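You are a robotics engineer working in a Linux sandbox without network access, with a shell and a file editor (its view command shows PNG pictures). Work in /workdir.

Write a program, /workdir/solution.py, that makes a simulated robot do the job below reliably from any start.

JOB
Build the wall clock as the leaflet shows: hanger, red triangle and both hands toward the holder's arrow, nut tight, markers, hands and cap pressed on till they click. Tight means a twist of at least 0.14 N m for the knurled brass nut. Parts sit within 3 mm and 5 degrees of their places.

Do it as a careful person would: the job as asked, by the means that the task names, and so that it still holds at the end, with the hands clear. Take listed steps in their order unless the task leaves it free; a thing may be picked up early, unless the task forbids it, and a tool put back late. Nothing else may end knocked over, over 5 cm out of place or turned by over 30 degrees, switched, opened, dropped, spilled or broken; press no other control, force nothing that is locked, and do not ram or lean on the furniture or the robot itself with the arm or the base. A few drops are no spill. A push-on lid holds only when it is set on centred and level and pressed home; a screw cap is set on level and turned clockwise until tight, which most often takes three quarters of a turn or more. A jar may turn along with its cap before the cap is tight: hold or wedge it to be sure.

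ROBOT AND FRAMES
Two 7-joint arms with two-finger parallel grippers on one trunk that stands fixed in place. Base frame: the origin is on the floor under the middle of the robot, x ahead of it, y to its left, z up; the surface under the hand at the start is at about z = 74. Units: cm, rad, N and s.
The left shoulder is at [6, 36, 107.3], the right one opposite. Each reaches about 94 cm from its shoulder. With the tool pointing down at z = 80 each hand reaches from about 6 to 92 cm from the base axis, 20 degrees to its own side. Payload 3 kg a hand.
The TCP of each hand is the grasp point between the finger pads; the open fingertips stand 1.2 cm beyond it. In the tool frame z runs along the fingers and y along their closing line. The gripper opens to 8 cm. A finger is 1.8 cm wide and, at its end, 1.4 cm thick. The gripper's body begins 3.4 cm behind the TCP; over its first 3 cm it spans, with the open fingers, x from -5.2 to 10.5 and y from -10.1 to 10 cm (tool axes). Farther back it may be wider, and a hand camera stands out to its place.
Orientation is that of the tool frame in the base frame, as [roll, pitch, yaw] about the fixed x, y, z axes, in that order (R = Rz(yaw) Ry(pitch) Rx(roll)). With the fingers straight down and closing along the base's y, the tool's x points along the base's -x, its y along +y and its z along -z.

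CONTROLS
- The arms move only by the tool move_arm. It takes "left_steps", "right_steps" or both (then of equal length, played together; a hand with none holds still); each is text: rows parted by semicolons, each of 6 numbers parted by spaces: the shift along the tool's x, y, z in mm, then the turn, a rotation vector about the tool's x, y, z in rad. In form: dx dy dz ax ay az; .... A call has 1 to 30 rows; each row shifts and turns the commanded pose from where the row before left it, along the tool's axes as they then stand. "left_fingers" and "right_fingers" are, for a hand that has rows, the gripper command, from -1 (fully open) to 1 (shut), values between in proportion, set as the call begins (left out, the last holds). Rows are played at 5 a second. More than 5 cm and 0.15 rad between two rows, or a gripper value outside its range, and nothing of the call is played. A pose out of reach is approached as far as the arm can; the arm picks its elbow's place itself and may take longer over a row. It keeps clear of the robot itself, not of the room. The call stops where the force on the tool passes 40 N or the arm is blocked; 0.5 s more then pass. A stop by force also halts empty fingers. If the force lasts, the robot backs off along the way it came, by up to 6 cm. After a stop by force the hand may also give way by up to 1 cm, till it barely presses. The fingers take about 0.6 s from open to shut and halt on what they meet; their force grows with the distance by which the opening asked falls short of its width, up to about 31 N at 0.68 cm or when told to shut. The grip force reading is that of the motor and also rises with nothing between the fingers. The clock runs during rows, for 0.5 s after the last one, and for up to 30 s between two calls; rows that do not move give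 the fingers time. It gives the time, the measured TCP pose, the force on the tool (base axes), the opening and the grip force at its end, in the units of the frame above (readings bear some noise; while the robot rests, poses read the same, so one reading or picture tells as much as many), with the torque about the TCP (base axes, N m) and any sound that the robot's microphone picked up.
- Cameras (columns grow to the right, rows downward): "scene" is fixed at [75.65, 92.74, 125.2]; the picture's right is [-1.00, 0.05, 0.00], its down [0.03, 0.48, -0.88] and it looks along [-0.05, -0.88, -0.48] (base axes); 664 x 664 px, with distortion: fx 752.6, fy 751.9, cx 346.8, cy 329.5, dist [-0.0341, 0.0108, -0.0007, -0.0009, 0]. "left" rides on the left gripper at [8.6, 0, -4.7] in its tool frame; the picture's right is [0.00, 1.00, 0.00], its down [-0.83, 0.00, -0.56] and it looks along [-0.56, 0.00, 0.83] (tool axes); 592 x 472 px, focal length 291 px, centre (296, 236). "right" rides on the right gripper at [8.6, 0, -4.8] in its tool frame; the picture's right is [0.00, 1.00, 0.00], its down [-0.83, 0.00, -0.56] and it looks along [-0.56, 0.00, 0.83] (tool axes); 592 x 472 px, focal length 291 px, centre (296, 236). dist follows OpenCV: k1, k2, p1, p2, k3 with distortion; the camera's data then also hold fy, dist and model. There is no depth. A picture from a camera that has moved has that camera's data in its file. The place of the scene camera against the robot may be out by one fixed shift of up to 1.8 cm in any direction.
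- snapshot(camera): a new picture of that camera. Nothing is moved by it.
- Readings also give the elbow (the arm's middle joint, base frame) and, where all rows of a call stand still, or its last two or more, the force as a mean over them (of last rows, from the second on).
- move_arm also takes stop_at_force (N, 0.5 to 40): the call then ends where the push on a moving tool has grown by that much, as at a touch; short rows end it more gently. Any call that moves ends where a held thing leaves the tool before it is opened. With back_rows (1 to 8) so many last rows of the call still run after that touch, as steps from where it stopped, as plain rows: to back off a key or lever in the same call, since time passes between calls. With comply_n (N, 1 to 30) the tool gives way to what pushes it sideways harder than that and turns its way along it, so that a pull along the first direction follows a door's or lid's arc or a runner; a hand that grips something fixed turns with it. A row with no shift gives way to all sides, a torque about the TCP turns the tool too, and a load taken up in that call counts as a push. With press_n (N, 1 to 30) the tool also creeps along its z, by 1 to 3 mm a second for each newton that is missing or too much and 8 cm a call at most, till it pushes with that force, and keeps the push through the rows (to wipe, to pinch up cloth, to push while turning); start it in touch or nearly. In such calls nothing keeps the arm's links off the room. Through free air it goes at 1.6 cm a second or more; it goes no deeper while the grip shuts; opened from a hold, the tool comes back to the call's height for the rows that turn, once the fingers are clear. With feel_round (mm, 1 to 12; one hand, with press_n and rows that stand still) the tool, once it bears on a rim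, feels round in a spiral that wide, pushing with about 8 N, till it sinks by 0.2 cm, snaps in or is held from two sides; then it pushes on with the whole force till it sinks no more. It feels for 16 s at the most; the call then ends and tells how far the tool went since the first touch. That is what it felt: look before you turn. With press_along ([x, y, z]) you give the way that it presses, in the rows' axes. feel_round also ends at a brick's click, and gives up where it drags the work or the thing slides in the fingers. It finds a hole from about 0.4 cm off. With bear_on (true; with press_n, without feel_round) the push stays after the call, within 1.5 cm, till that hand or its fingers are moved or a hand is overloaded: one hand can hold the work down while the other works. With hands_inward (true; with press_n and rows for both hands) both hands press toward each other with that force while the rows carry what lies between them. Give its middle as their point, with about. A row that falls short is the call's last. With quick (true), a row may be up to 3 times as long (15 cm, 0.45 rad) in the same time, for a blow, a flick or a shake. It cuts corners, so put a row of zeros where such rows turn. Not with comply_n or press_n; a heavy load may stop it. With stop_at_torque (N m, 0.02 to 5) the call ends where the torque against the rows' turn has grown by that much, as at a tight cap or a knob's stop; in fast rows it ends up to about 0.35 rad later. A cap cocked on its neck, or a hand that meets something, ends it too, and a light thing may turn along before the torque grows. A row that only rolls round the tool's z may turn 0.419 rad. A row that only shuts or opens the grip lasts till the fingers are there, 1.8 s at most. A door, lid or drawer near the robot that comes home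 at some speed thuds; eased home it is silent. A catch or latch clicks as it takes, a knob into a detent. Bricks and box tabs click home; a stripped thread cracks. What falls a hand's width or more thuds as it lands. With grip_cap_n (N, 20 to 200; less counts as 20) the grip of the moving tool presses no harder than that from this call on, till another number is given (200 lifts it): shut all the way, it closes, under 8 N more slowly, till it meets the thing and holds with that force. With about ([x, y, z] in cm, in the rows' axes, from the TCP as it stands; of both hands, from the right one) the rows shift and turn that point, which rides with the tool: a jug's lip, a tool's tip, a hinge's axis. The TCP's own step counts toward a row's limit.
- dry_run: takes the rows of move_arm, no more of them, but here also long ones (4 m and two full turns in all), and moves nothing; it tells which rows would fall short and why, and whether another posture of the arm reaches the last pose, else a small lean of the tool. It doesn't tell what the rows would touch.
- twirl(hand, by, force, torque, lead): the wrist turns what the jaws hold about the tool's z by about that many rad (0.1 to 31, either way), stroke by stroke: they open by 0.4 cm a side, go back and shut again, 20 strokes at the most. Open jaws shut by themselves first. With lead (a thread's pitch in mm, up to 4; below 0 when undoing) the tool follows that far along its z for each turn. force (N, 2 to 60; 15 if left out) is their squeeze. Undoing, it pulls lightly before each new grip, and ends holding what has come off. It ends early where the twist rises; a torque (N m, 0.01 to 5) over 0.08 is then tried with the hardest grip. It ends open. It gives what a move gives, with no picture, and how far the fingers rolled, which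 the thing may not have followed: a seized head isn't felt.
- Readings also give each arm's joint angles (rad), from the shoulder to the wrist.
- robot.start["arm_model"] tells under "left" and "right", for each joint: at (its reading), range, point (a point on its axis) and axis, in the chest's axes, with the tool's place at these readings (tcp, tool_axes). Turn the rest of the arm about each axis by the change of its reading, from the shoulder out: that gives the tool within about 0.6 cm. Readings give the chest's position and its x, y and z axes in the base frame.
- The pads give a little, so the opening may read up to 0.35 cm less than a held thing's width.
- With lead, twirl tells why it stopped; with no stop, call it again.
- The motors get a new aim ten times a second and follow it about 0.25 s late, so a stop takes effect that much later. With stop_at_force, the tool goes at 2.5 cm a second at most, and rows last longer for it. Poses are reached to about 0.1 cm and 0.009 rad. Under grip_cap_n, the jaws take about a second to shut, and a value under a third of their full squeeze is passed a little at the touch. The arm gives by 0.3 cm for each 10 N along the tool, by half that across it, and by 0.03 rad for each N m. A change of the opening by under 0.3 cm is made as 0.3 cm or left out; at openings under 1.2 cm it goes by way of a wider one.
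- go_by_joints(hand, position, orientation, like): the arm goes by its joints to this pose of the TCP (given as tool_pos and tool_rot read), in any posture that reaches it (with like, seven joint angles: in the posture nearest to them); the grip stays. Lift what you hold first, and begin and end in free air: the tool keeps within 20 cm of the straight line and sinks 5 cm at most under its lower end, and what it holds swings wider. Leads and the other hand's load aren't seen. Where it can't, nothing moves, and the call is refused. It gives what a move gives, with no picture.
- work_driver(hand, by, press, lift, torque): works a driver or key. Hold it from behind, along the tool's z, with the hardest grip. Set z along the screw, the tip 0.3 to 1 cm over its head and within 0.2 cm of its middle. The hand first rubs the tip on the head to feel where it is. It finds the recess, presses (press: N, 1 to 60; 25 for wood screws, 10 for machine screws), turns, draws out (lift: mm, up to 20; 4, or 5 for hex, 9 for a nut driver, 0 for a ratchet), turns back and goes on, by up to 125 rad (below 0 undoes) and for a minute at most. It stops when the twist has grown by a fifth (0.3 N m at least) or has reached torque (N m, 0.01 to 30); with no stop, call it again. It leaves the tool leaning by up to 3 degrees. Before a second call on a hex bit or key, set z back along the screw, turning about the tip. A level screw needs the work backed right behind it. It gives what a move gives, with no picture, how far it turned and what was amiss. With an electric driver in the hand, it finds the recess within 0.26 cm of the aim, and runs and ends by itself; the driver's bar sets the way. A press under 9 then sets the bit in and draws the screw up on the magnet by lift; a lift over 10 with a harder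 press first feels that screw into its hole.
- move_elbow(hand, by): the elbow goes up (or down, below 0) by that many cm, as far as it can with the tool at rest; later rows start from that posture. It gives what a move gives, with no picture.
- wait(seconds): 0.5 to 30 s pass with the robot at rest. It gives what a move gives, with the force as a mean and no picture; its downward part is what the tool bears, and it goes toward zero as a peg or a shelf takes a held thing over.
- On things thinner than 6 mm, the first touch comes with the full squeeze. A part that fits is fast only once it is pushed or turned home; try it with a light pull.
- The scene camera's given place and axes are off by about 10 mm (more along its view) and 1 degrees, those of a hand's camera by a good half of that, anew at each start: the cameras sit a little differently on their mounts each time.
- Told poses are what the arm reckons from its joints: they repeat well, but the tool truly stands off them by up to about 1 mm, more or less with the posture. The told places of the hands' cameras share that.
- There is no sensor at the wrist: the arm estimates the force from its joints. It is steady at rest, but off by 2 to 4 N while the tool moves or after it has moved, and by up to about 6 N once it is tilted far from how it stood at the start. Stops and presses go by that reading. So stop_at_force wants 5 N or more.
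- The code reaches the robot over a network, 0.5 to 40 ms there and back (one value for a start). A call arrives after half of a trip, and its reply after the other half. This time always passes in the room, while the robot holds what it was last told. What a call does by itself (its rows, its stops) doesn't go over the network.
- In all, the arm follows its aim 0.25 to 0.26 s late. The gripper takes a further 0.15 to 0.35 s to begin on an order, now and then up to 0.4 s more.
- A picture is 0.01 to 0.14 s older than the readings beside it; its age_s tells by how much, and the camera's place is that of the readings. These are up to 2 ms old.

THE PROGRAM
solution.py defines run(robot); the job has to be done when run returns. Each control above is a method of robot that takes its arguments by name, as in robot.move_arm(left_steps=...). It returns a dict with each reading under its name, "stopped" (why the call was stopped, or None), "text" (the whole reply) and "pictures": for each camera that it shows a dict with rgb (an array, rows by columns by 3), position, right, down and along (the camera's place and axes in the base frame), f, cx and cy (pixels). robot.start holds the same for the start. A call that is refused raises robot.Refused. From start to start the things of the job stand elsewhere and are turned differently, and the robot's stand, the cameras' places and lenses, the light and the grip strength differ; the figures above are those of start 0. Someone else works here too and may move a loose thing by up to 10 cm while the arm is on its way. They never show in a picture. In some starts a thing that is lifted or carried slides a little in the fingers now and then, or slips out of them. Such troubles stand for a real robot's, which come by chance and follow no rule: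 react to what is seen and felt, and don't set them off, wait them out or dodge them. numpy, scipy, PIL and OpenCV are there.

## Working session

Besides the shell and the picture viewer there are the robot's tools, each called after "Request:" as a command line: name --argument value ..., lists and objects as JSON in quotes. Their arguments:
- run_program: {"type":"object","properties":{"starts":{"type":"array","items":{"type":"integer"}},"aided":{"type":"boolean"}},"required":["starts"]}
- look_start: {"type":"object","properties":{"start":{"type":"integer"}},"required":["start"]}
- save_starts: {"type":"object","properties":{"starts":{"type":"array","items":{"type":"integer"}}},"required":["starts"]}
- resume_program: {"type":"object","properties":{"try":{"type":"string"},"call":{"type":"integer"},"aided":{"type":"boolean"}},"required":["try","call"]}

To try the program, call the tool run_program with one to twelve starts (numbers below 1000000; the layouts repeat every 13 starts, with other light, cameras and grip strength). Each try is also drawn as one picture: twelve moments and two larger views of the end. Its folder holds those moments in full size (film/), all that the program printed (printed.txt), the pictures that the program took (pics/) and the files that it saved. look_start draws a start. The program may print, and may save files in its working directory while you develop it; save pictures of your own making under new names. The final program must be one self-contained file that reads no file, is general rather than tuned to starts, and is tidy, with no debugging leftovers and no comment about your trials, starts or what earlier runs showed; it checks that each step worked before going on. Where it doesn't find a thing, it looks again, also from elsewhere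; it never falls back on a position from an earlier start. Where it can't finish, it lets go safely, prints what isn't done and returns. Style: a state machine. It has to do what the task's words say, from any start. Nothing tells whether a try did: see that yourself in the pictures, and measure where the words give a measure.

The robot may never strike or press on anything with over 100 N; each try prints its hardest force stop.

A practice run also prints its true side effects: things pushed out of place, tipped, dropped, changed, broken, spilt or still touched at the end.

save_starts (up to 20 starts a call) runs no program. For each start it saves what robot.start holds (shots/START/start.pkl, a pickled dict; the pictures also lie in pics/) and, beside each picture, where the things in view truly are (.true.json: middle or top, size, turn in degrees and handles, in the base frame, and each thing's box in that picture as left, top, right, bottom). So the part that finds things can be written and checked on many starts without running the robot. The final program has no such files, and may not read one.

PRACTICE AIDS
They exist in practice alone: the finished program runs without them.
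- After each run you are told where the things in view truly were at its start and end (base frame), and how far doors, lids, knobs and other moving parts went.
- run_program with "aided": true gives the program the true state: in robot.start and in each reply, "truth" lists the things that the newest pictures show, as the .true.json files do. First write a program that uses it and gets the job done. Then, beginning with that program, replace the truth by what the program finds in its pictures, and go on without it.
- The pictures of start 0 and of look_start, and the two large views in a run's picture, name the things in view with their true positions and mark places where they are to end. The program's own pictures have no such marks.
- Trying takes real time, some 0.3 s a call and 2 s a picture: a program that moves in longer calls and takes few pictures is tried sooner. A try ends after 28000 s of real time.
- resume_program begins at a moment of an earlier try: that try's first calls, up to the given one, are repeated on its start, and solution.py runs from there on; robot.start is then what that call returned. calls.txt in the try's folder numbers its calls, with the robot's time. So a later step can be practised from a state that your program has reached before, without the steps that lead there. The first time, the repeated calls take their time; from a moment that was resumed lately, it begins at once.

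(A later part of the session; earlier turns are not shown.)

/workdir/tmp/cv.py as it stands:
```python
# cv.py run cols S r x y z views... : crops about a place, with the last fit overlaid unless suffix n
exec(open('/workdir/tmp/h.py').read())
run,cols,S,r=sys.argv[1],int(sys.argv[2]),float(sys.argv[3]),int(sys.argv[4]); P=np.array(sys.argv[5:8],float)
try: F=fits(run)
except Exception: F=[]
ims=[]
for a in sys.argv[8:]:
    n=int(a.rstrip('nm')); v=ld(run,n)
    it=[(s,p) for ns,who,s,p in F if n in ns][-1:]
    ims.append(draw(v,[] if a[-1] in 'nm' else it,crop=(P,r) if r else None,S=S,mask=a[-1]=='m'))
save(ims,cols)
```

```bash
cd /workdir; cat src/p1*.py src/p3*.py src/p5*.py
```

```text
"""Builds the wall clock kit with two arms, in the order of the leaflet.

The program is a state machine (class Job).  Every part is found in the hand cameras' pictures
by colour, measured by its edges, looked at again in the fingers and checked on its seat.

Units are cm, rad and N; the axes are the base's, with z counted from the table's top.  A thing's
pose is [x, y, z, tilt about x, tilt about y, yaw].  A hand's pose is [x, y, z, azimuth, lean,
roll]: its camera stands out toward the azimuth, and its fingers lean that way from straight down.
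"""
from contextlib import suppress
from copy import copy
from dataclasses import dataclass
from enum import Enum
from itertools import islice, product

import cv2
import numpy as np
from numpy.lib.stride_tricks import sliding_window_view
from scipy.ndimage import gaussian_filter1d, maximum_filter1d
from scipy.optimize import least_squares
from scipy.spatial.transform import Rotation

# ----------------------------------------------------------------------------------- geometry

UP = np.array([0.0, 0.0, 1.0])
TURN = 2 * np.pi


def rotation(*vector):
    return cv2.Rodrigues(np.array(vector, float))[0]


def heading(angle):
    return np.array([np.cos(angle), np.sin(angle), 0.0])


def bearing(vector):
    return np.arctan2(vector[1], vector[0])


def wrap(angle, period=TURN):
    return (angle + period / 2) % period - period / 2


def gap(a, b):
    """Distance between two places as seen from above."""
    return float(np.hypot(a[0] - b[0], a[1] - b[1]))


def level(place, yaw=0.0):
    """Pose of a thing that stands level."""
    return np.array([place[0], place[1], place[2], 0.0, 0.0, yaw])


def thing_axes(pose):
    return rotation(pose[3], pose[4], 0) @ rotation(0, 0, pose[5])


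def thing_pose(place, axes):
    hinge = np.cross(UP, axes[:, 2])
    size = np.linalg.norm(hinge)
    tilt = hinge * np.arctan2(size, axes[2, 2]) / size if size > 1e-9 else np.zeros(3)
    return np.r_[place, tilt[:2], bearing(rotation(*-tilt) @ axes[:, 0])]


def tilt_of(pose):
    return float(np.hypot(pose[3], pose[4]))


def on(pose, points):
    """Base frame places of points given in a thing's own frame."""
    return np.asarray(points, float) @ thing_axes(pose).T + pose[:3]


def hand_axes(azimuth, lean=0.0, roll=0.0):
    return (rotation(0, 0, azimuth) @ np.diag([1.0, -1.0, -1.0])
            @ rotation(0, lean, 0) @ rotation(roll, 0, 0))


def attitude(axes):
    """Azimuth, lean and roll of a hand's axes."""
    return np.array([bearing(axes[:, 0]), np.arcsin(axes[2, 0]), np.arctan2(-axes[2, 1], -axes[2, 2])])


def hand_pose(place, azimuth, lean=0.0, point=(0, 0, 0), roll=0.0):
    """The pose that brings a point of the tool frame to a place."""
    return np.r_[np.asarray(place[:3]) - hand_axes(azimuth, lean, roll) @ point, azimuth, lean, roll]


def moved(pose, shift=(0, 0, 0), up=0.0):
    return np.r_[pose[:3] + shift + up * UP, pose[3:]]


# ------------------------------------------------------------------------------------ the kit

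WARM, DARK = (0.7, 0.0, -0.7), (-0.58, -0.58, -0.58)      # how wood and rubber differ from the rest

HOLDER_SIZE, HOLDER_TOP = (23.54, 21.05), 0.87
HOLDER_FACE = rectangle(*HOLDER_SIZE)
HOLDER = Shape(WARM).polygon(HOLDER_FACE, 0, BRIM, count=25)
POCKET = np.array([-1.25, 0.0, 0.03])                     # in the holder's frame; x is the arrow
POCKET_WIDTH, POCKET_FLOOR, POCKET_WALL = 7.8, HOLDER_TOP + POCKET[2], 1.7
POCKET_PLAY = 0.033                                       # how far the movement can turn in it, either way
POSTS, POST_TOP = [POCKET + (x, y, 0) for x, y in rectangle(11.04, 11.04)], 3.25
CLAMPS, SCREWS = (2.35, 25.4), [POCKET + (0, y, 0) for y in (-11.7, 11.7)]
ARROW = np.array([[9.5, 0.5, 0], [9.5, -0.5, 0], [10.2, 0, 0]])

SHAFT_BRASS, SHAFT_SLEEVE, SHAFT_TIP = 4.2, 5.25, 6.7     # their tops, above the movement's foot
MOVEMENT_FACE, MOVEMENT_TOP = rectangle(5.57, 5.57), 1.92


def with_case(shape):
    return shape.polygon(MOVEMENT_FACE, MOVEMENT_TOP, BRIM, 16).polygon(MOVEMENT_FACE, 0.17, FOOT, 16)


def with_hanger(shape):
    corners = [(3.2, -0.9), (5.2, -0.9), (5.2, 0.9), (3.2, 0.9)]
    for start, end in zip(corners, corners[1:]):
        shape.line(start, end, 0.22, count=8)
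    return shape.ring(0.39, 0.22, centre=(4.31, 0), count=12)


def with_shaft(shape):
    shape.wall(0.26, 4.4, 5.2).wall(0.16, 5.5, 6.4).ring(0.11, SHAFT_TIP - 0.03, (30, 90), count=16)
    return shape.ring(0.26, SHAFT_SLEEVE, BRIM, count=12, crease=True)


CASE, HANGER = with_case(Shape()), with_hanger(Shape())
IN_POCKET = Shape().polygon(MOVEMENT_FACE, MOVEMENT_TOP, BRIM, 16).wall(0.395, 2.3, 4.1).wall(0.26, 4.4, 5.2)

DIAL_RADIUS, DIAL_THICK, STAND_RADIUS = 9.5, 1.0, 4.2
DIAL_STAND, DIAL_SEAT = 7.0, 4.3                          # its face, on the stand and in place
TRIANGLE = [(4.27, -1.22), (6.36, 0.0), (4.27, 1.22)]
HOLES = circle(7.8, count=12)                             # counter-clockwise from the triangle
GOLD_HOLES, WHITE_HOLES = (0, 3, 9, 6), (1, 2, 11, 4, 10, 8, 5, 7)        # the far ones first
PIN, PIN_RADIUS = 0.75, 0.24


def dial_shape(filled=(), bare=False):
    """The dial, with its face's middle as origin and markers standing in some holes."""
    shape = Shape().ring(DIAL_RADIUS, 0, BRIM, count=120).ring(DIAL_RADIUS, -DIAL_THICK, FOOT, count=120)
    for k, hole in enumerate(HOLES[:, :2]):
        gold = k in GOLD_HOLES
        if k in filled:
            shape.ring(0.75 if gold else 0.45, 1.08, (45, 90), hole, 12, crease=True)
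            shape.ring(0.95 if gold else 0.65, 0.88, TOP, hole, 12)
        else:
            shape.ring(1.17 if gold else 0.62, 0, TOP, hole, 16).ring(0.285, 0, TOP, hole, 10)
    return (shape.ring(0.43, 0, count=16) if bare else shape).polygon(TRIANGLE, 0, count=6)


@dataclass(eq=False)
class Tray:
    name: str
    size: tuple
    top: float
    bars: tuple = ()               # the middles of the tops of the bars that carry its flat parts


BAR = (0.8, 3.9)
BOARD = Tray("parts board", (25, 11), 0.8, bars=((-9, 2.75, 0.8), (-3, 2.75, 0.8)))
BLOCK = Tray("marker block", (25, 8.4), 1.4)
ON_SIDE, FLIPPED = np.pi / 2, np.pi - 1e-3


@dataclass(eq=False)
class Part:
    """A part that is pinched, with the middle of its underside as origin."""
    name: str
    colour: str
    radius: float                  # where it is pinched
    height: float
    shape: Shape
    seat: float                    # where it ends
    bite: float                    # how far below its top the fingertips reach
    sink: tuple                    # heights over its seat: to which it is lowered, and at which it is on
    tray: Tray = None
    slots: list = ()               # where it waits, in the tray's frame
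    rests: tuple = (0.0,)          # the tilts at which it may lie after a fall
    holes: tuple = (None,)         # of the dial, which take it; None is the middle
    pin: float = 0.0
    body: float = 0.0              # half the width of a case under the pinched part
    blade: float = 0.0             # how far a blade or hanger stands out along its x
    pointer: Shape = None          # a clock hand without its hub
    clicks: bool = False
    resting: float = 0.0           # how high over its seat it stays when it is only set on

    @property
    def entry(self):
        """The height over its seat at which it meets what takes it."""
        if self.body:
            return POCKET_WALL - POCKET_FLOOR
        return self.pin or POCKET_FLOOR + SHAFT_TIP - self.seat

    @property
    def flat(self):
        return self.height < 0.5

    @property
    def extent(self):
        return max(self.radius, self.blade)

    @property
    def hull(self):
        """Points on it, of which one is the lowest however it lies."""
        return np.vstack([self.shape.points, circle(self.radius), -self.pin * UP])

    @property
    def skin(self):
        """Points that show its colour from all sides."""
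        if self.body:
            return circle(0.75 * self.body, MOVEMENT_TOP, 8)
        spine = [(share * self.blade, 0, 0.12) for share in (0.35, 0.5, 0.65, 0.8) if self.blade]
        return np.vstack([circle(0.68 * self.radius, 0.6 * self.height, 8), *spine])


def marker(name, colour, radius, columns, holes, propped):
    shape = Shape(lid=radius).stud([(radius, 0), (radius, 0.8), (radius - 0.2, 1.0)], creases=True) \
        .wall(PIN_RADIUS, -0.55, -0.05, 4).ring(0.12, -0.72, (-90, -30), count=8)
    return Part(name, colour, radius, 1.0, shape, seat=4.36, bite=0.68, sink=(0.1, 0.4), tray=BLOCK,
                slots=[(-10.5 + 4.2 * k, y, 0) for k in columns for y in (-2.2, 2.2)],
                rests=(0.0, *propped, ON_SIDE, FLIPPED), holes=holes, pin=PIN)


def clock_hand(name, colour, bore, widths, length, slot, seat, on_at):
    corners = [(1.0, -widths[0]), (length - 0.78, -widths[1]), (length, 0), (length - 0.78, widths[1]), (1.0, widths[0])]
    shape, pointer = Shape().tube(0.7, 0.8, bore), Shape()
    for edges, (start, end, count) in product((shape, pointer), zip(corners, corners[1:], (14, 4, 4, 14))):
        edges.line(start, end, 0.15, BRIM, count).line(start, end, 0.08, FOOT, count)
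    return Part(name, colour, 0.7, 0.8, shape, seat, bite=0.6, sink=(0.0, on_at), tray=BOARD, slots=[slot],
                rests=(0.0, ON_SIDE, FLIPPED), blade=length, pointer=pointer, clicks=True)


MOVEMENT = Part("movement", "black", 0.395, SHAFT_BRASS, with_shaft(with_hanger(with_case(Shape()))),
                seat=POCKET_FLOOR, bite=0.95, sink=(-0.15, 0.35), rests=(0.0, 0.2, 0.45), body=2.8, blade=5.3)
SPACER = Part("red spacer", "red", 1.4, 0.4, Shape().tube(1.4, 0.4, 0.45),
              seat=2.9, bite=0.65, sink=(0.35, 1.0), tray=BOARD, slots=BOARD.bars[:1],
              rests=(0.0, 0.35, 0.7, 1.1, ON_SIDE))
WASHER = Part("washer", "steel", 1.05, 0.16, Shape().ring(1.05, 0.16).ring(0.455, 0.16),
              seat=4.3, bite=0.5, sink=(0.42, 0.55), tray=BOARD, slots=BOARD.bars[1:])
NUT = Part("nut", "brass", 1.1, 0.8, Shape().tube(1.11, 0.8, 0.435),
           seat=4.46, bite=0.6, sink=(0.3, 0.56), tray=BOARD, slots=[(3, 2.75, 0)], rests=(0.0, ON_SIDE), resting=0.4)
GOLD = marker("gold marker", "brass", 0.95, (0, 1), GOLD_HOLES, propped=[0.72])
WHITE = marker("white marker", "white", 0.65, (2, 3, 4, 5), WHITE_HOLES, propped=[0.96, 2.36])
HOUR = clock_hand("hour hand", "orange", 0.273, (0.455, 0.38), 4.38, (-10, -2.75, 0), 5.4, 0.45)
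MINUTE = clock_hand("minute hand", "white", 0.171, (0.35, 0.27), 6.38, (1, -2.75, 0), 6.25, 0.9)
CAP = Part("cap", "black", 0.65, 1.1, Shape().stud([(0.65, 0), (0.65, 0.8), (0.5, 0.99), (0.2, 1.09)]),
           seat=7.1, bite=0.85, sink=(0.0, 0.3), tray=BOARD, slots=[(9, 2.75, 0)],
           rests=(0.0, ON_SIDE, 2.25, 2.7, FLIPPED), clicks=True)
SMALL_PARTS = (SPACER, WASHER, NUT, GOLD, WHITE, HOUR, MINUTE, CAP)


# ----------------------------------------------------------------------------- finding things

HALF_TURN = np.radians(np.arange(-90, 90, 3))
ROUGH = (8, 5, 3, 2)                                      # edge reaches from a coarse match on


def find_board(view, face, near, radius, heights=(0.0,)):
    """A wooden board with its top at the height of near; its yaw is known up to half a turn."""
    pose, score = max((match(view, "wood", face, near[:3] + height * UP, radius, HALF_TURN)
                       for height in heights), key=lambda found: found[1])
    pose, support = fit([view], Shape(WARM).polygon(face, 0, count=20), pose,
                        (1, 1, 0.05 + np.ptp(heights), 0, 0, 0.1), (5, 3, 2))
    return pose if score > 0.7 and support > 0.6 else None


def find_holder(view, near, radius):
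    """The holder, with its x along the arrow, in the view of a camera not yet calibrated."""
    pose = find_board(view, HOLDER_FACE, near, radius, heights=(-2, -1, 0, 1, 2))
    if pose is None:
        return None
    for candidate in (pose, pose + [0, 0, 0, 0, 0, np.pi]):
        if view.share(on(candidate, ARROW), "red") > 0.3:
            return level(candidate, wrap(candidate[5]))
    return None


def find_dial(view, near, radius):
    """The dial without markers, its face at about the height of near."""
    pose, score = match(view, "blue", circle(DIAL_RADIUS), near, radius, rim=1.0)
    if score < 0.3:
        return None
    pose = snap(view, Shape().ring(DIAL_RADIUS, 0, count=90), pose, 2.0)
    rings = np.vstack([HOLES[k] + circle(0.75) for k in GOLD_HOLES])
    triangle = np.array([(4.7, 0.5, 0), (4.7, -0.5, 0), (4.7, 0, 0), (5.2, 0, 0), (5.7, 0, 0)])
    poses = [level(pose, yaw) for yaw in np.radians(np.arange(-180, 180, 1.5))]
    pose = max(poses, key=lambda p: view.share(on(p, rings), "wood") + view.share(on(p, triangle), "red"))
    pose, support = fit([view], dial_shape(bare=True), pose, (1, 1, 1, 0.01, 0.01, 0.1), (2.5, 2, 1.5, 1.5))
    return pose if support > 0.5 and view.share(on(pose, triangle), "red") > 0.2 else None


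def find_movement(view, near, radius):
    """Roughly where the movement stands on its foot, at the height of near."""
    pose, score = match(view, "black", MOVEMENT_FACE, near[:3] + 1.6 * UP, radius, HALF_TURN[15:45], 0.15, 0.9)
    pose = snap(view, CASE, moved(pose, up=-1.6), 1.2)
    pose, support = fit([view], CASE, pose, (1, 1, 0.3, 0, 0, 0.3), ROUGH)
    return pose if score > 0.5 and support > 0.5 else None


def face_hanger(views, pose):
    """Turns the movement's pose by quarter turns till its x points at the hanger."""
    poses = [pose + [0, 0, 0, 0, 0, k * np.pi / 2] for k in range(4)]
    evidence = []
    for candidate in poses:
        seen = []
        for view in views:
            _, pixels, normals = visible_outline(view, HANGER, candidate)
            steps = np.arange(-3, 3.1, 0.5)[None, :, None] * normals[:, None]
            if len(pixels):
                profile = view.sample(pixels[:, None] + steps, cv2.GaussianBlur(view.rgb, (0, 0), 1.0))
                seen.extend(np.linalg.norm(profile[:, 3:] - profile[:, :-3], axis=2).max(1))
        evidence.append(np.percentile(seen, 40) if seen else 0.0)
    runner_up, best = np.argsort(evidence)[-2:]
    return poses[best] if evidence[best] > 1.6 * evidence[runner_up] else None


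def find_stock(view, tray, near, radius):
    """A tray's pose, and by kind the poses of the parts that wait in their places on it."""
    pose = find_board(view, rectangle(*tray.size), near, radius)
    if pose is None:
        return None
    ways = []
    for way in (pose, pose + [0, 0, 0, 0, 0, np.pi]):
        found = {part: [scan([view], part, [level(place, way[5])], 0.4) for place in on(way, part.slots)]
                 for part in SMALL_PARTS if part.tray is tray}
        ways.append((way, {part: [p for p, score in own if score > 0.25] for part, own in found.items()}))
    return max(ways, key=lambda way: sum(map(len, way[1].values())))


def resting_poses(part, place, fine=False):
    """The ways in which a part can lie on level ground, with its middle over a place."""
    spins = np.arange(0, TURN, 0.07 if fine else 0.2)
    poses = [level(place)] if part.pin else []            # with its pin in a hole
    for tilt in part.rests:
        if np.sin(tilt) < 0.1:
            turns = [(spin, 0) for spin in spins] if part.blade else [(0, 0)]
        elif part.body:
            turns = [(way, spin) for way in np.arange(0, TURN, np.pi / 4) for spin in np.arange(24) * TURN / 24]
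        else:
            turns = [(way, spin * np.pi / 2) for way in np.arange(0, TURN, np.pi / (24 if fine else 12))
                     for spin in ((1, -1) if part.blade else (0,))]
        for way, spin in turns:
            axes = rotation(0, 0, way) @ rotation(0, tilt, 0) @ rotation(0, 0, spin)
            middle = axes[:, 2] * min(part.height, MOVEMENT_TOP) / 2
            poses.append(thing_pose(place[:3] - [middle[0], middle[1], (part.hull @ axes[2]).min()], axes))
    return poses


def turned_over(part, pose):
    return thing_pose(on(pose, part.height * UP), thing_axes(pose) @ rotation(FLIPPED, 0, 0))


def swivelled(part, pose, hinge):
    """The poses to which a part may slide between pads that close along a hinge."""
    pinch = on(pose, (part.height - part.bite / 2) * UP)
    tips = [rotation(*angle * hinge) for angle in np.linspace(-0.36, 0.36, 13 if part.body else 7)]
    return [thing_pose(pinch + tip @ (pose[:3] - pinch), tip @ thing_axes(pose) @ rotation(0, 0, turn))
            for tip in tips for turn in np.linspace(-0.6, 0.6, 31)]


def measure(views, part, pose):
    """Measures a part that may have slid.  It tilts only if the edges ask for it; one view can't tell its height."""
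    best, support = fit(views, part.shape, pose, (0.08, 0.08, 0, 0, 0, 0.05 * bool(part.blade)), (3, 2, 1.5))
    margin = 0.1 if gap(best, pose) < 0.15 else 0.0
    starts = [pose, snap(views[0], part.shape, pose, 0.7)]
    if part.blade:
        starts.append(scan(views, part, swivelled(part, pose, hand_axes(*views[0].hand[3:])[:, 1]), 0.5)[0])
    spread = (0.3, 0.3, 0.3 * (len(views) > 1), 0.15, 0.15, 0.15 * bool(part.blade))
    for start in starts:
        other, share = fit(views, part.shape, start, spread, ROUGH)
        if share > support + margin:
            best, support, margin = other, share, 0.0
    return best, support


def points_so(views, part, pose):
    """The share of a clock hand's blade that is seen where a pose has it; its hub alone fits any turn."""
    return fit(views, part.pointer, pose, (0.02, 0.02, 0, 0, 0, 0.005), (1.5,))[1] if part.pointer else 1.0


def find_on_seat(views, part, seat, anyhow=False):
    """A part's pose on its seat; with anyhow also where it has stuck on its way there, or turned far."""
    heights = np.arange(0, part.entry + 0.1, 0.15) if anyhow else part.resting + np.array([0, 0.15, 0.3])
    turns = [0] if not part.blade else np.arange(-31, 32) * 0.1 if anyhow else np.arange(-12, 13) * 0.04
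    pose, score = scan(views, part, [seat + [0, 0, height, 0, 0, turn] for height in heights for turn in turns], 0.1)
    pose, support = fit(views, part.shape, pose, (0.05, 0.05, 0.15, 0.05, 0.05, 0.1 * bool(part.blade)))
    return pose if score > 0.2 and support > 0.45 and points_so(views, part, pose) > 0.5 else None


def finger_edges(opening):
    """Points and tangents, in the tool frame, on the edges of the dark finger pads."""
    share = np.linspace(0, 1, 6)[:, None]
    points, tangents = [], []
    for side in (1, -1):
        for start, end in np.array(PAD_EDGES) + [0, opening / 2, 0]:
            points.append((start + share * (end - start)) * [1, side, 1])
            tangents.append(np.tile((end - start) * [side, 1, side], (len(share), 1)))
    return np.vstack(points), np.vstack(tangents)


def calibrate(views, holder, mount):
    """Finds a camera's mount error, and the holder's pose, from the holder's and the pads' edges.

    Returns both, and the share of those edges that they explain.
    """
    numbers, offset = np.r_[mount, holder], np.mean([view.offset for view in views], 0)
    for view in views:
        view.offset = offset
    for holder_reach, pad_reach in ((3, 0), (1.6, 0), (0.8, 0), (0.3, 0), (0.2, 10), (0.2, 5), (0.15, 3), (0.15, 2)):
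        sightings, expected = [], 0
        for view in views:
            view.set_mount(numbers)
            points, pixels, normals = visible_outline(view, HOLDER, numbers[6:])
            reach = max(2.0, holder_reach * view.scale(numbers[6:]))
            if len(points):
                edge, found = view.edges(pixels, normals, reach, WARM)
                sightings.append((view, True, points[found], edge[found], normals[found], reach))
                expected += len(points)
            if pad_reach:
                points, tangents = finger_edges(view.opening)
                points, ahead = view.from_tool(points), view.from_tool(points + tangents)
                pixels, normals = view.across(points, ahead - points)
                edge, found = view.edges(pixels, normals, pad_reach, DARK)
                sightings.append((view, False, points[found], edge[found], normals[found], pad_reach))
                expected += len(points)

        def misses(trial):
            parts = []
            for view, of_holder, points, edge, normals, reach in sightings:
                view.set_mount(trial)
                off = ((view.project(on(trial[6:], points) if of_holder else points) - edge) * normals).sum(1)
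                parts.append(softened(off * (0.5 if of_holder else 1.0), max(0.3, reach / 7)))
            return np.concatenate(parts)

        numbers = least_squares(misses, numbers, x_scale=[1, 1, 1, 0.03, 0.03, 0.03] * 2, ftol=1e-5).x
    return numbers[:6], numbers[6:], np.count_nonzero(np.abs(misses(numbers)) < 0.45) / expected
```

```bash
cd /workdir; cat src/p2*.py src/p4*.py
```

```text
# ------------------------------------------------------------------------- outlines of things

# An edge lies between two faces, given by the elevations of their normals in degrees.  It
# counts where it stands against the background; a crease also where both faces are in view.
FOOT, BRIM = (-90, 0), (0, 90)
TOP, UNDERSIDE = (90, 90), (-90, -90)


class Shape:
    """The edges of a thing in its own frame.  Level edges run counter-clockwise."""

    def __init__(self, tint=None, lid=0.0):
        self.tint = tint
        self.lid = lid                # radius of a disc round the origin that hides what is under it
        self.points = np.zeros((0, 3))
        self.tangents = np.zeros((0, 3))
        self.normals = np.zeros((0, 2, 3))
        self.creases = np.zeros(0, bool)
        self.walls = []

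    def _add(self, points, tangents, faces, crease):
        rise = np.radians(faces)[None, :, None]
        normals = np.cos(rise) * np.cross(tangents, UP)[:, None] + np.sin(rise) * UP
        self.points = np.vstack([self.points, points])
        self.tangents = np.vstack([self.tangents, tangents])
        self.normals = np.vstack([self.normals, normals])
        self.creases = np.r_[self.creases, np.full(len(points), crease or faces[0] == faces[1])]
        return self

    def ring(self, radius, z, faces=TOP, centre=(0, 0), count=32, crease=False):
        angle = np.arange(count) * TURN / count
        cos, sin, zero = np.cos(angle), np.sin(angle), np.zeros(count)
        points = np.c_[centre[0] + radius * cos, centre[1] + radius * sin, zero + z]
        return self._add(points, np.c_[-sin, cos, zero], faces, crease)

    def line(self, start, end, z, faces=TOP, count=12):
        start, end = np.r_[start, z], np.r_[end, z]
        share = 0.05 + 0.9 * (np.arange(count)[:, None] + 0.5) / count
        along = (end - start) / np.linalg.norm(end - start)
        return self._add(start + share * (end - start), np.tile(along, (count, 1)), faces, False)

    def polygon(self, corners, z, faces=TOP, count=12):
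        for start, end in zip(corners, corners[1:] + corners[:1]):
            self.line(start, end, z, faces, count)
        return self

    def wall(self, radius, low, high, count=5):
        """The two flanks of a cylinder round the z axis."""
        self.walls.append((radius, low + (high - low) * (np.arange(count) + 0.5) / count))
        return self

    def stud(self, profile, creases=False):
        """A convex turned body; the profile lists (radius, z) from its foot to its top."""
        steps = np.diff(profile, axis=0)
        rises = [-90, *np.degrees(np.arctan2(-steps[:, 0], steps[:, 1])), 90]
        for k, (radius, z) in enumerate(profile):
            self.ring(radius, z, (rises[k], rises[k + 1]), crease=creases)
        return self.wall(*profile[0], profile[1][1])

    def tube(self, radius, height, bore):
        return self.stud([(radius, 0), (radius, height)], True).ring(bore, height).ring(bore, 0, UNDERSIDE)

    def outline(self, eye):
        """Points and tangents of the edges that an eye sees, all in the thing's frame."""
        facing = (self.normals * (eye - self.points)[:, None]).sum(2) > 0
        seen = (facing[:, 0] != facing[:, 1]) | (facing[:, 0] & self.creases)
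        points, tangents = [self.points[seen]], [self.tangents[seen]]
        away = np.hypot(eye[0], eye[1])
        for radius, heights in self.walls:
            if away > radius + 0.15 * abs(eye[2]):
                for sign in (1, -1):
                    flank = heading(bearing(eye) + sign * np.arccos(radius / away))
                    points.append(radius * flank + heights[:, None] * UP)
                    tangents.append(np.tile(UP, (len(heights), 1)))
        points, tangents = np.vstack(points), np.vstack(tangents)
        if self.lid and eye[2] > 0:
            crossing = points + (eye - points) * points[:, 2:] / (points[:, 2:] - eye[2])
            seen = (points[:, 2] >= 0) | (np.linalg.norm(crossing, axis=1) > self.lid)
            points, tangents = points[seen], tangents[seen]
        return points, tangents


def rectangle(length, width):
    x, y = length / 2, width / 2
    return [(x, -y), (x, y), (-x, y), (-x, -y)]


def circle(radius, z=0.0, count=24):
    return np.array([radius * heading(k * TURN / count) + z * UP for k in range(count)])


# ------------------------------------------------------------------------------------- vision

CAMERA = np.array([8.6, 0.0, -4.72])                      # nominal mount, in the tool frame
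CAMERA_AXES = rotation(0, -0.5974, 0) @ rotation(0, 0, np.pi / 2)
PAD_EDGES = [((0.709, 0.75, 1.094), (0.709, 0.25, 1.094)),            # y counts from the pad's face
             ((0.915, 0.94, -0.35), (0.915, 0.94, 0.65)),
             ((-0.65, 0.801, -0.613), (0.6, 0.801, -0.613)),
             ((-0.863, 0.25, -0.559), (-0.863, 0.65, -0.559))]

# Hue (degrees), saturation and brightness, once the table has been made neutral and 1 bright.
COLOURS = {
    "wood": ((18, 52), (0.24, 1.0), (0.45, 9)),
    "red": ((-22, 14), (0.3, 1.0), (0.3, 9)),
    "orange": ((12, 31), (0.62, 1.0), (0.3, 9)),
    "brass": ((31, 56), (0.56, 1.0), (0.25, 9)),
    "steel": ((-999, 999), (0.0, 0.2), (0.4, 1.5)),
    "white": ((-999, 999), (0.0, 0.2), (0.75, 9)),
    "black": ((-999, 999), (0.0, 0.45), (0.0, 0.5)),
    "blue": ((175, 270), (0.25, 1.0), (0.1, 9)),
}


def likeness(rgb, colour):
    """How much each pixel is of a colour, from 0 to 1."""
    hue, saturation, value = np.moveaxis(cv2.cvtColor(rgb, cv2.COLOR_RGB2HSV), -1, 0)
    channels = ((hue + 60) % 360 - 60, saturation, value)
    share = 1.0
    for x, (low, high), soft in zip(channels, COLOURS[colour], (5, 0.08, 0.15)):
        share = share * np.clip(1 + np.minimum(x - low, high - x) / soft, 0, 1)
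    return share.astype(np.float32)


def table_colour(rgb):
    """The colour of the table, which fills most of an overview."""
    pixels = rgb[:280:3, ::3].reshape(-1, 3).astype(np.float32) + 1
    colour = np.median(pixels, 0)
    for _ in range(3):
        stray = np.ptp(pixels / colour, axis=1) + 0.3 * np.abs((pixels / colour).mean(1) - 1)
        colour = np.median(pixels[stray < np.median(stray)], 0)
    return colour.astype(np.float32)


class View:
    """A hand camera's picture, with the camera's place corrected by its mount error."""

    def __init__(self, picture, shift, hand, opening, white, mount):
        self.rgb, self.white = np.asarray(picture["rgb"], np.float32) / white, white
        self.hand, self.opening = hand, opening
        self.focal = picture["f"]
        self.centre = np.array([picture["cx"], picture["cy"]]) - 0.5
        self.told_eye = picture["position"] + shift
        u, _, vt = np.linalg.svd(np.array([picture["right"], picture["down"], picture["along"]]).T)
        self.told_axes = u @ vt
        self.offset = (self.told_eye - hand[:3]) @ hand_axes(*hand[3:])
        self.set_mount(mount)
        self.free = self._beside_fingers()

    def set_mount(self, mount):
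        self.eye = self.told_eye + self.told_axes @ mount[:3]
        self.axes = self.told_axes @ rotation(*mount[3:6])

    def _beside_fingers(self):
        free = np.zeros(self.rgb.shape[:2], np.uint8)
        free[3:(432 if self.opening > 3.5 else -3), 3:-3] = 1
        pad = [(x, y, z) for x in (-1.0, 1.0) for y in (0.03, 1.5) for z in (-0.7, 1.25)]
        link = [(x, y, z) for x in (-1.2, 1.3) for y, z in ((0.2, -0.5), (1.5, -0.3), (1.5, -3.4), (4.0, -3.4))]
        return self._blanked(free, [self.from_tool((np.array(body) + [0, self.opening / 2, 0]) * [1, side, 1])
                                    for side in (1, -1) for body in (pad, link)])

    def _blanked(self, free, bodies):
        for corners in bodies:
            cv2.fillConvexPoly(free, cv2.convexHull(np.round(self.project(corners)).astype(np.int32)), 0)
        return free

    def without(self, bodies):
        """The same view, blind to some convex bodies that are given by their corners."""
        view = copy(self)
        view.free = self._blanked(self.free.copy(), bodies)
        return view

    def from_tool(self, points):
        """Base frame places of tool frame points, as the told camera place has them."""
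        return (np.asarray(points) - self.offset) @ CAMERA_AXES @ self.told_axes.T + self.told_eye

    def project(self, points):
        seen = (points - self.eye) @ self.axes
        return seen[..., :2] / np.maximum(seen[..., 2:], 0.1) * self.focal + self.centre

    def cast(self, pixel, z):
        """Where the ray of a pixel meets a level plane."""
        ray = self.axes @ np.r_[(pixel - self.centre) / self.focal, 1.0]
        return self.eye + ray * (z - self.eye[2]) / ray[2]

    def middle(self, z):
        """The middle of what a view straight down shows beyond the fingers, at a height."""
        return self.cast(self.centre - [0, 50], z)

    def scale(self, place):
        """Pixels per cm at a place."""
        return self.focal / max((place[:3] - self.eye) @ self.axes[:, 2], 1.0)

    def sample(self, pixels, image=None):
        pixels = np.asarray(pixels, np.float32)
        return cv2.remap(self.rgb if image is None else image, pixels, None, cv2.INTER_LINEAR)

    def sees(self, pixels):
        return self.sample(pixels[None], self.free)[0] > 0

    def share(self, points, colour):
        """How much the points that are in view are of a colour."""
        pixels = self.project(np.asarray(points))
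        pixels = pixels[self.sees(pixels)]
        return float(likeness(self.sample(pixels[None]), colour).mean()) if len(pixels) else 0.0

    def across(self, points, tangents):
        """Pixels of edge points, and the picture's directions across the edges."""
        pixels = self.project(points)
        along = self.project(points + 0.01 * tangents) - pixels
        normals = np.c_[-along[:, 1], along[:, 0]]
        return pixels, normals / np.maximum(np.linalg.norm(normals, axis=1, keepdims=True), 1e-9)

    def edges(self, pixels, normals, reach, tint=None):
        """The strongest edge within reach of each pixel, and whether there is one."""
        steps = np.arange(-reach - 2, reach + 2.01, 0.5)
        along = np.c_[normals[:, 1], -normals[:, 0]][:, None]
        line = pixels[:, None] + steps[None, :, None] * normals[:, None]
        profile = sum(self.sample(line + k * along) for k in (-0.8, 0, 0.8)) / 3
        slope = 2 * gaussian_filter1d(profile, 1.5, axis=1, order=1)
        strength = np.linalg.norm(slope, axis=2) if tint is None else -slope @ np.array(tint)
        best = np.argmax(strength[:, 4:-4], 1) + 4
        before, peak, after = (strength[np.arange(len(best)), best + k] for k in (-1, 0, 1))
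        bend = np.minimum(before - 2 * peak + after, -1e-9)
        found = (peak >= before) & (peak >= after) & (peak > 0.025)
        offset = steps[best] + 0.25 * np.clip((before - after) / bend, -1, 1)
        return pixels + offset[:, None] * normals, found


def visible_outline(view, shape, pose):
    """A shape's edge points that the view shows: in its frame, as pixels, and their normals."""
    axes = thing_axes(pose)
    points, tangents = shape.outline((view.eye - pose[:3]) @ axes)
    pixels, normals = view.across(points @ axes.T + pose[:3], tangents @ axes.T)
    seen = view.sees(pixels)
    return points[seen], pixels[seen], normals[seen]


def level_grid(middle, span, cell):
    grid = np.arange(-span, span + 1) * cell
    return np.dstack([*np.meshgrid(middle[0] + grid, middle[1] + grid), np.full((len(grid),) * 2, middle[2])])


def match(view, colour, patch, near, radius, yaws=(0.0,), cell=0.25, rim=0.75):
    """Where a level patch of a colour, set off from what is round it, fits best.

    Returns the pose and a score from 0 (no contrast) to 1.
    """
    half = int((np.linalg.norm(patch, axis=1).max() + rim) / cell) + 1
    plane = level_grid(near, int(radius / cell) + half, cell)
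    pixels = view.project(plane)
    plan = likeness(view.sample(pixels), colour) * view.sample(pixels, view.free)
    brush = cv2.getStructuringElement(cv2.MORPH_ELLIPSE, (2 * round(rim / cell) + 1,) * 2)
    best = (level(near), -1.0)
    for yaw in yaws:
        inside = np.zeros((2 * half + 1,) * 2, np.float32)
        corners = np.array(patch)[:, :2] @ rotation(0, 0, yaw)[:2, :2].T / cell + half
        cv2.fillPoly(inside, [np.round(16 * corners).astype(np.int32)], 1.0, shift=4)
        around = cv2.dilate(inside, brush) - inside
        scores = cv2.matchTemplate(plan, inside / inside.sum() - around / around.sum(), cv2.TM_CCORR)
        _, score, _, (column, row) = cv2.minMaxLoc(scores)
        if score > best[1]:
            best = (level(plane[row + half, column + half], yaw), score)
    return best


def slopes(rgb, blur):
    """How steeply the colour changes along each of eight directions."""
    dy, dx = np.gradient(cv2.GaussianBlur(rgb, (0, 0), blur), axis=(0, 1))
    return np.array([np.linalg.norm(dx * np.cos(a) + dy * np.sin(a), axis=2) for a in np.arange(8) * np.pi / 8])


def paler(rgb, width):
    """How much each pixel belongs to a narrow thing that is paler than its ground, from 0 to 1."""
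    pale = cv2.GaussianBlur(rgb.min(2), (0, 0), 0.8) + 0.02
    ground = cv2.morphologyEx(pale, cv2.MORPH_OPEN, np.ones((width, width), np.uint8))
    return np.clip((pale / ground - 1.1) / 0.15, 0, 1)


class Plan:
    """A view laid on a level plane, for trying a part's outline at all shifts at once."""

    def __init__(self, view, part, middle, reach, cell, extent):
        self.eye, self.part, self.middle, self.cell, self.extent = view.eye, part, middle, cell, extent
        self.margin = int((1.5 * extent + 1.5) / cell)
        pixels = view.project(level_grid(middle, reach + self.margin, cell))
        rgb, free = view.sample(pixels), view.sample(pixels, view.free).astype(np.float32)
        sharp = slopes(rgb, 0.8)
        edges = np.clip(1.6 * (sharp - np.maximum(np.roll(sharp, 4, 0), slopes(rgb, 2.5))) / (sharp + 0.012), 0, 1)
        colour = likeness(rgb, part.colour) * (paler(rgb, int(2.5 / cell)) if part.colour == "white" else 1)
        maps = np.array([*(edges * free), colour * free, free], np.float32)
        self.maps = sliding_window_view(maps, (2 * reach + 1,) * 2, axis=(1, 2))

    def laid(self, points):
        share = (self.middle[2] - self.eye[2]) / (points[:, 2:] - self.eye[2])
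        return (self.eye + share * (points - self.eye) - self.middle)[:, :2] / self.cell + self.margin

    def means(self, layers, spots, groups):
        """For each group of spots, and each shift, the mean of a map under them."""
        columns, rows = np.clip(np.round(spots).astype(int), 0, 2 * self.margin).T
        total, seen = (np.tensordot(groups.astype(np.float32), self.maps[k, rows, columns], 1) for k in (layers, -1))
        return total / np.maximum(seen, 0.7 * groups.sum(1, dtype=np.float32)[:, None, None])

    def scores(self, pose):
        """The colour and the edges of all directions have to fit; one straight edge is no sign."""
        points, tangents = self.part.shape.outline((self.eye - pose[:3]) @ thing_axes(pose))
        near, skin = points[:, 0] <= self.extent, self.part.skin[self.part.skin[:, 0] <= self.extent]
        spots = self.laid(on(pose, points[near]))
        along = self.laid(on(pose, (points + 0.01 * tangents)[near])) - spots
        across = np.round(np.arctan2(along[:, 0], -along[:, 1]) * 8 / np.pi).astype(int) % 8
        halves = (across - np.arange(0, 8, 2)[:, None]) % 8 < 4
        edges = self.means(across, spots, halves[halves.sum(1) > 5]).min(0)
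        colour = self.means(-2, self.laid(on(pose, skin)), np.ones((1, len(skin))))[0]
        return edges * np.minimum(1, 1.4 * colour)


def rank(views, part, poses, radius, extent=None):
    """Shifts each of some poses near each other, by up to a radius, to where its edges and colour fit best.

    What stands out farther than extent is left out.  Returns (pose, score from 0 to 1), the best first.
    """
    middle = np.mean([on(pose, part.skin).mean(0) for pose in poses], 0)
    cell = 1 / min(views[0].scale(middle), 16)
    reach = int(radius / cell) + 1
    plans = [Plan(view, part, middle, reach, cell, extent or part.extent + 0.05) for view in views]
    found = []
    for pose in poses:
        _, score, _, corner = cv2.minMaxLoc(np.mean([plan.scores(pose) for plan in plans], 0))
        found.append((moved(pose, np.r_[(np.array(corner) - reach) * cell, 0]), score))
    return sorted(found, key=lambda candidate: -candidate[1])


def scan(views, part, poses, radius):
    return rank(views, part, poses, radius)[0]


def snap(view, shape, pose, radius):
    """Shifts a pose, by up to a radius, to where its outline lies on the most edges."""
    _, pixels, normals = visible_outline(view, shape, pose)
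    if len(pixels) < 8:
        return pose
    smooth = cv2.GaussianBlur(view.rgb, (0, 0), 0.8)
    reach = max(2, int(radius * view.scale(pose)))
    shifts = np.mgrid[-reach:reach + 1, -reach:reach + 1].reshape(2, -1).T
    shifts = shifts[np.linalg.norm(shifts, axis=1) <= reach]
    spots = pixels[None] + shifts[:, None]
    slope = view.sample(spots + 0.7 * normals, smooth) - view.sample(spots - 0.7 * normals, smooth)
    score = np.sqrt(np.linalg.norm(slope, axis=2)).mean(1)
    return moved(pose, view.cast(view.project(pose[:3]) + shifts[np.argmax(score)], pose[2]) - pose[:3])


def softened(misses, width):
    """Misses shrunk beyond a width, so that stray edges weigh little in a least squares fit."""
    return np.sign(misses) * width * np.sqrt(np.log1p((misses / width) ** 2))


def fit(views, shape, pose, spread, reach=(4, 2.5, 1.5, 1.5)):
    """Lays a shape's outline on the edges in some views.

    spread tells how far each number of the pose may be off (0 holds it).  Returns the pose
    and the share of the outline that was found.
    """
    start, spread = np.array(pose, float), np.array(spread, float)
    loose = spread > 0
    numbers, support = start.copy(), 0.0
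    for pixels_off in reach:
        sightings, expected = [], 0
        for view in views:
            points, pixels, normals = visible_outline(view, shape, numbers)
            if len(points):
                grain = max(1.0, view.scale(start) / 20)      # from close by, half a millimetre counts as a pixel
                edge, found = view.edges(pixels, normals, pixels_off * grain, shape.tint)
                sightings.append((view, points[found], edge[found], normals[found] / grain))
                expected += len(points)
        if sum(len(sighting[1]) for sighting in sightings) < 10:
            return start, 0.0

        def misses(change):
            numbers[loose] = start[loose] + change * spread[loose]
            off = np.concatenate([((view.project(on(numbers, points)) - edge) * normals).sum(1)
                                  for view, points, edge, normals in sightings])
            return np.r_[softened(off, max(0.7, pixels_off / 2.5)), change]

        result = least_squares(misses, (numbers - start)[loose] / spread[loose], xtol=1e-4, ftol=1e-4)
        support = np.count_nonzero(np.abs(misses(result.x)[:-loose.sum()]) < 0.73) / expected
    return numbers, support
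```

```bash
cd /workdir; grep -n "STATE" runs/051_start31/log.txt | grep "minute" | tail -30; n=$(grep -n "call 1598" runs/051_start31/log.txt | head -1 | cut -d: -f1); sed -n "$((n-45)),$((n+40))p" runs/051_start31/log.txt | grep -v "dry_run" | cut -c1-220
```

```text
2778:STATE find_part minute hand call 1527 t 2801.9
2787:STATE pick_part minute hand call 1532 t 2814.0
2798:STATE carry_part minute hand call 1539 t 2824.0
2803:STATE recover minute hand call 1541 t 2826.7
2805:STATE find_part minute hand call 1542 t 2828.6
2831:STATE pick_part minute hand call 1552 t 2844.4
2845:STATE carry_part minute hand call 1561 t 2865.8
2846:STATE lay_down minute hand call 1561 t 2865.8
2854:STATE find_part minute hand call 1567 t 2881.0
2861:STATE recover minute hand call 1572 t 2889.9
2862:STATE find_part minute hand call 1572 t 2889.9
2890:STATE pick_part minute hand call 1584 t 2909.7
2901:STATE carry_part minute hand call 1591 t 2923.4
2919:STATE fit_part minute hand call 1598 t 2935.4
2937:STATE check_part minute hand call 1611 t 2952.9
   #1582 r 23 [ 70.04 -45.63  15.49] F [3.8 0.8 0.5] tz -0.1 op 7.97 0.0 right=-1.0
   LOOK v389 right [  70.08  -45.49   15.55 -129.09    0.23   -0.21]
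   SCAN measure [388, 389] [ 72.88 -41.81   0.     0.62   6.85 140.41] 0.72 
   MEAS [388, 389] [ 72.98 -41.8    0.     0.     0.   140.94] d [0.04 0.02 0.   0.   0.   0.57] 0.85 
   SCAN examine [388, 389] [ 72.98 -41.8    0.     0.     0.   140.94] 0.74 
   FIT points_so [388, 389] [ 72.98 -41.8    0.     0.     0.   140.92] d [-0.   -0.    0.    0.    0.   -0.02] 0.62 
   SCAN measure [388, 389] [ 72.96 -41.81   0.8   16.45 172.29  28.27] 0.75 
   MEAS [388, 389] [ 72.97 -41.81   0.8  113.59 139.56 -39.74] d [ 0.04  0.01  0.    0.    0.   -0.6 ] 0.81 
   SCAN examine [388, 389] [ 72.97 -41.81   0.8  113.59 139.56 -39.74] 0.67 
   FIT points_so [388, 389] [ 72.97 -41.82   0.8  113.59 139.56 -39.7 ] d [-0.   -0.    0.    0.    0.    0.05] 0.49 
   SCAN measure [388, 389] [ 73.49 -41.18   0.61  64.28 -46.19 154.15] 0.41 
   MEAS [388, 389] [ 72.96 -41.82   0.21   3.26  -2.27 140.78] d [ -0.3   -0.32  -0.49 -68.15  52.51  -1.72] 0.96 
   SCAN examine [388, 389] [ 72.96 -41.82   0.21   3.26  -2.27 140.78] 0.89 
   FIT points_so [388, 389] [ 72.96 -41.83   0.21   3.26  -2.27 140.73] d [-0.   -0.01  0.    0.    0.   -0.06] 1.00 
   GRASP right [  72.9   -41.91    1.73 -173.2    17.44   -3.15] lean after 0.35 w 1.4 2.7 [0. 0. 2.] cpu 0.9
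STATE pick_part minute hand call 1584 t 2909.7
   #1585 r 12 [ 72.93 -42.13   6.65] F [2.5 0.6 2.1] tz -0.13 op 2.74 0.1 right=0.32
   LOOK v390 right [  72.97  -41.99    6.71 -173.38   17.48   -2.9 ]
   FIT pick_part [390] [ 72.97 -41.79   0.2    3.26  -2.27 140.75] d [ 0.01  0.03 -0.01  0.    0.   -0.03] 0.97 
   #1587 r 4 [ 72.8  -41.94   3.63] F [1.1 2.5 0.7] tz -0.06 op 2.74 0.1
   LOOK v391 right [  72.84  -41.8     3.69 -173.32   17.3    -3.36]
   FIT pick_part [390, 391] [ 72.98 -41.78   0.18   3.26  -2.27 140.71] d [ 0.01  0.01 -0.02  0.    0.   -0.05] 0.93 
   #1589 r 6 [ 72.87 -42.04   1.73] F [1.7 2.6 0. ] tz -0.03 op 2.74 0.1 stop_at_force=12
      err [-0.01 -0.03  0.09 -0.06 -0.13 -0.15]
   #1590 r 8 [ 72.87 -42.08   1.75] F [2.3 0.7 1.3] tz -0.05 op 1.29 30.0 grip_cap_n=200 right=1.0
   #1591 r 4 [ 72.88 -42.06   3.74] F [0.7 0.7 0.4] tz -0.11 op 1.29 30.5
STATE carry_part minute hand call 1591 t 2923.4
   #1593 r 30 [72.92  5.93 10.19] F [ 0.9 -0.8  1. ] tz -0.03 op 1.29 29.8
   #1594 r 8 [72.92 14.76 11.22] F [ 2.4 -1.1 -0.7] tz 0.01 op 1.28 30.4
   LOOK v392 right [72.96 14.9  11.28 44.52 20.    0.09]
   SCAN measure [392] [72.84 14.85  9.65 -4.84  4.86 -9.85] 0.52 T dial [72.9, 14.9, 77.8] -91.0 0
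   MEAS [392] [72.93 14.91  9.65  3.17 -1.37 -7.41] d [-0.02  0.02  0.    3.19 -1.34 -6.72] 0.91 T dial [72.9, 14.9, 77.8] -91.0 0
   FIT points_so [392] [72.93 14.91  9.65  3.17 -1.37 -7.47] d [ 0.    0.    0.    0.    0.   -0.06] 0.94 T dial [72.9, 14.9, 77.8] -91.0 0
   FIT sight [392] [72.79 14.94  4.42 -0.12  0.21 -1.23] d [-0.05  0.04  0.12 -0.12  0.21 -0.18] 0.87 T dial [72.9, 14.9, 77.8] -91.0 0
   #1596 r 4 [72.81 14.87  9.76] F [ 1.8 -0.3  0.9] tz -0.02 op 1.28 30.0
      err [-0.03  0.   -0.03 -0.05 -0.12  0.09]
   LOOK v393 right [72.85 15.01  9.82 51.28 16.67  0.09]
   SCAN measure [393] [72.82 14.94  8.19  0.72  1.09 -0.69] 0.53 T dial [72.9, 14.9, 77.8] -91.0 0
   MEAS [393] [72.81 14.96  8.19  0.72  1.09 -0.76] d [ 0.05  0.02  0.    0.    0.   -0.07] 0.90 T dial [72.9, 14.9, 77.8] -91.0 0
   FIT points_so [393] [72.81 14.96  8.19  0.72  1.09 -0.81] d [ 0.    0.01  0.    0.    0.   -0.05] 0.91 T dial [72.9, 14.9, 77.8] -91.0 0
   FIT sight [393] [72.83 14.98  4.41 -0.14  0.19 -1.23] d [ 0.04  0.04  0.11 -0.14  0.19  0.  ] 0.90 T dial [72.9, 14.9, 77.8] -91.0 0
   #1598 r 3 [72.82 14.87  9.57] F [ 1.7 -1.1  0. ] tz 0.02 op 1.28 29.9
      err [-0.   -0.02  0.04 -0.12 -0.12  0.09]
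STATE fit_part minute hand call 1598 t 2935.4
   #1599 r 15 [72.9  14.94  8.1 ] F [ 3.6 -1.   3.3] tz 0.12 op 1.28 30.1 stop_at_force=6
      err [ 0.08  0.07  0.17  0.    0.11 -0.13]
   LOOK v394 right [72.94 15.08  8.16 51.28 16.79 -0.03]
   SCAN measure [394] [72.84 14.96  6.53  0.74  0.92 -0.8 ] 0.42 T dial [72.8, 14.9, 77.8] -91.0 0
   MEAS [394] [72.87 15.01  6.53  0.74  0.92 -1.67] d [-0.03 -0.02  0.    0.    0.   -0.88] 0.82 T nut [72.9, 14.9, 78.9] -43.0 0
   FIT points_so [394] [72.88 15.02  6.53  0.74  0.92 -1.73] d [ 0.01  0.01  0.    0.    0.   -0.06] 0.97 T nut [72.9, 14.9, 78.9] -43.0 0
   #1601 r 3 [72.95 14.96  8.08] F [ 1.8 -2.1  7. ] tz 0.14 op 1.28 29.7
   #1602 r 3 [72.95 14.97  8.07] F [ 1.8 -3.2  9.7] tz 0.14 op 1.28 30.4
   #1603 r 3 [72.95 14.97  8.07] F [ 2.7 -1.3 11.1] tz 0.13 op 1.28 30.1
   #1604 r 3 [72.96 14.99  8.08] F [ 1.3 -2.  13.8] tz 0.14 op 1.26 30.2
   #1605 r 3 [73.   14.99  8.02] F [ 2.8 -1.3 13. ] tz 0.16 op 1.26 30.1
   #1606 r 3 [72.98 15.    7.89] F [-0.5 -2.9 15.6] tz 0.13 op 1.22 30.0 HEARD snap
   #1607 r 3 [72.98 15.    7.89] F [ 3.4 -0.1  8.2] tz 0.15 op 1.22 29.9
   #1608 r 3 [72.97 14.99  7.89] F [5.  1.6 4.2] tz 0.14 op 1.22 29.5
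   #1609 r 3 [72.97 14.99  7.89] F [7.  3.1 1.3] tz 0.15 op 1.22 29.9
   #1610 r 4 [72.97 14.99  7.9 ] F [2.9 0.3 0.6] tz 0.12 op 2.31 0.1 right=0.43
   #1611 r 4 [72.86 14.96 11.62] F [ 2.9  1.3 -0.5] tz -0.05 op 2.31 0.1
STATE check_part minute hand call 1611 t 2952.9
   LOOK v395 right [72.9  15.1  11.68 51.51 17.02  0.03]
   FIT sight [395] [72.77 14.98  4.43 -0.13  0.17 -1.2 ] d [-0.06 -0.    0.13 -0.13  0.17  0.03] 0.89 T dial [72.8, 14.9, 77.8] -91.0 0
   SCAN find_on_seat [395] [ 72.83  14.98   6.38   0.     0.   -12.1 ] 0.75 T dial [72.8, 14.9, 77.8] -91.0 0
   FIT find_on_seat [395] [ 72.83  14.99   6.39   0.51   1.55 -13.6 ] d [-0.    0.02  0.01  0.51  1.55 -1.5 ] 0.88 T dial [72.8, 14.9, 77.8] -91.0 0
   FIT points_so [395] [ 72.83  14.99   6.39   0.51   1.55 -13.57] d [-0.   -0.    0.    0.    0.    0.03] 1.00 T dial [72.8, 14.9, 77.8] -91.0 0
STATE find_part cap call 1612 t 2952.9
   GRASP right [ 84.31 -23.75   2.38  13.28  20.05  -0.  ] lean after 0.35 w 1.3 2.6 [0. 0. 2.] cpu 1.4
STATE pick_part cap call 1613 t 2952.9
   #1614 r 16 [ 84.24 -23.94   7.48] F [-0.3 -1.6 -0.2] tz -0.03 op 2.62 0.0 right=0.35
   LOOK v396 right [ 84.28 -23.8    7.54  13.52  19.88  -0.21]
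   FIT pick_part [396] [ 84.35 -23.42   0.82   0.     0.   268.28] d [0.04 0.33 0.01 0.   0.   0.  ] 1.00 
   #1616 r 5 [ 84.33 -23.56   4.31] F [ 1.1 -0.2  1. ] tz 0.11 op 2.62 0.0
   LOOK v397 right [ 84.37 -23.42   4.37  12.78  20.11   0.21]
   FIT pick_part [396, 397] [ 84.36 -23.42   0.83   0.     0.   268.28] d [ 0.01 -0.    0.02  0.    0.    0.  ] 1.00 
   #1618 r 6 [ 84.28 -23.52   2.34] F [ 1.3 -0.7  0.3] tz 0.18 op 2.62 0.1 stop_at_force=12
      err [-0.04  0.04 -0.01  0.3   0.11 -0.38]
   #1619 r 8 [ 84.28 -23.52   2.35] F [ 1.4 -0.9  0.6] tz 0.19 op 1.17 29.8 grip_cap_n=200 right=1.0
   #1620 r 4 [ 84.31 -23.54   4.36] F [ 1.1 -0.3 -0.3] tz 0.03 op 1.17 30.0
STATE carry_part cap call 1620 t 2965.6
   #1621 r 7 [ 81.31 -13.55   4.47] F [ 1.6 -0.8 -0.6] tz -0.01 op 1.17 29.9
PRINT INJECT cap 7 25 [ 81.37 -13.41   2.95  -0.06   0.16 -85.3 ]
```

```bash
cd /workdir; python tmp/cv.py 51.31 2 2.5 150 73.8 15 8 392n 393n 394n 395n; grep -h "STATE fit_part \(minute\|hour\)" -A16 runs/04[0-9]*/log.txt runs/05*/log.txt | grep "HEARD snap" | awk '{print $0}' | cut -c1-120 | head -60
```

```text
   #1224 l 3 [72.9  15.03  6.87] F [-1.8  2.9 17. ] tz 0.0 op 1.31 22.7 HEARD snap
   #1291 l 3 [73.08 15.13  7.76] F [-2.8  3.2 14.6] tz -0.1 op 1.31 23.1 HEARD snap
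   #1235 r 3 [73.18 15.16  7.07] F [-6.  -7.4 18.8] tz -0.1 op 1.29 37.3 HEARD snap
   #1305 l 3 [72.99 14.86  7.86] F [-4.4  3.3 17.7] tz 0.21 op 1.29 36.8 HEARD snap
   #1522 l 3 [72.91 14.86  6.92] F [-6.7  3.2 20.1] tz 0.1 op 1.22 29.7 HEARD snap
   #1606 r 3 [72.98 15.    7.89] F [-0.5 -2.9 15.6] tz 0.13 op 1.22 30.0 HEARD snap
```

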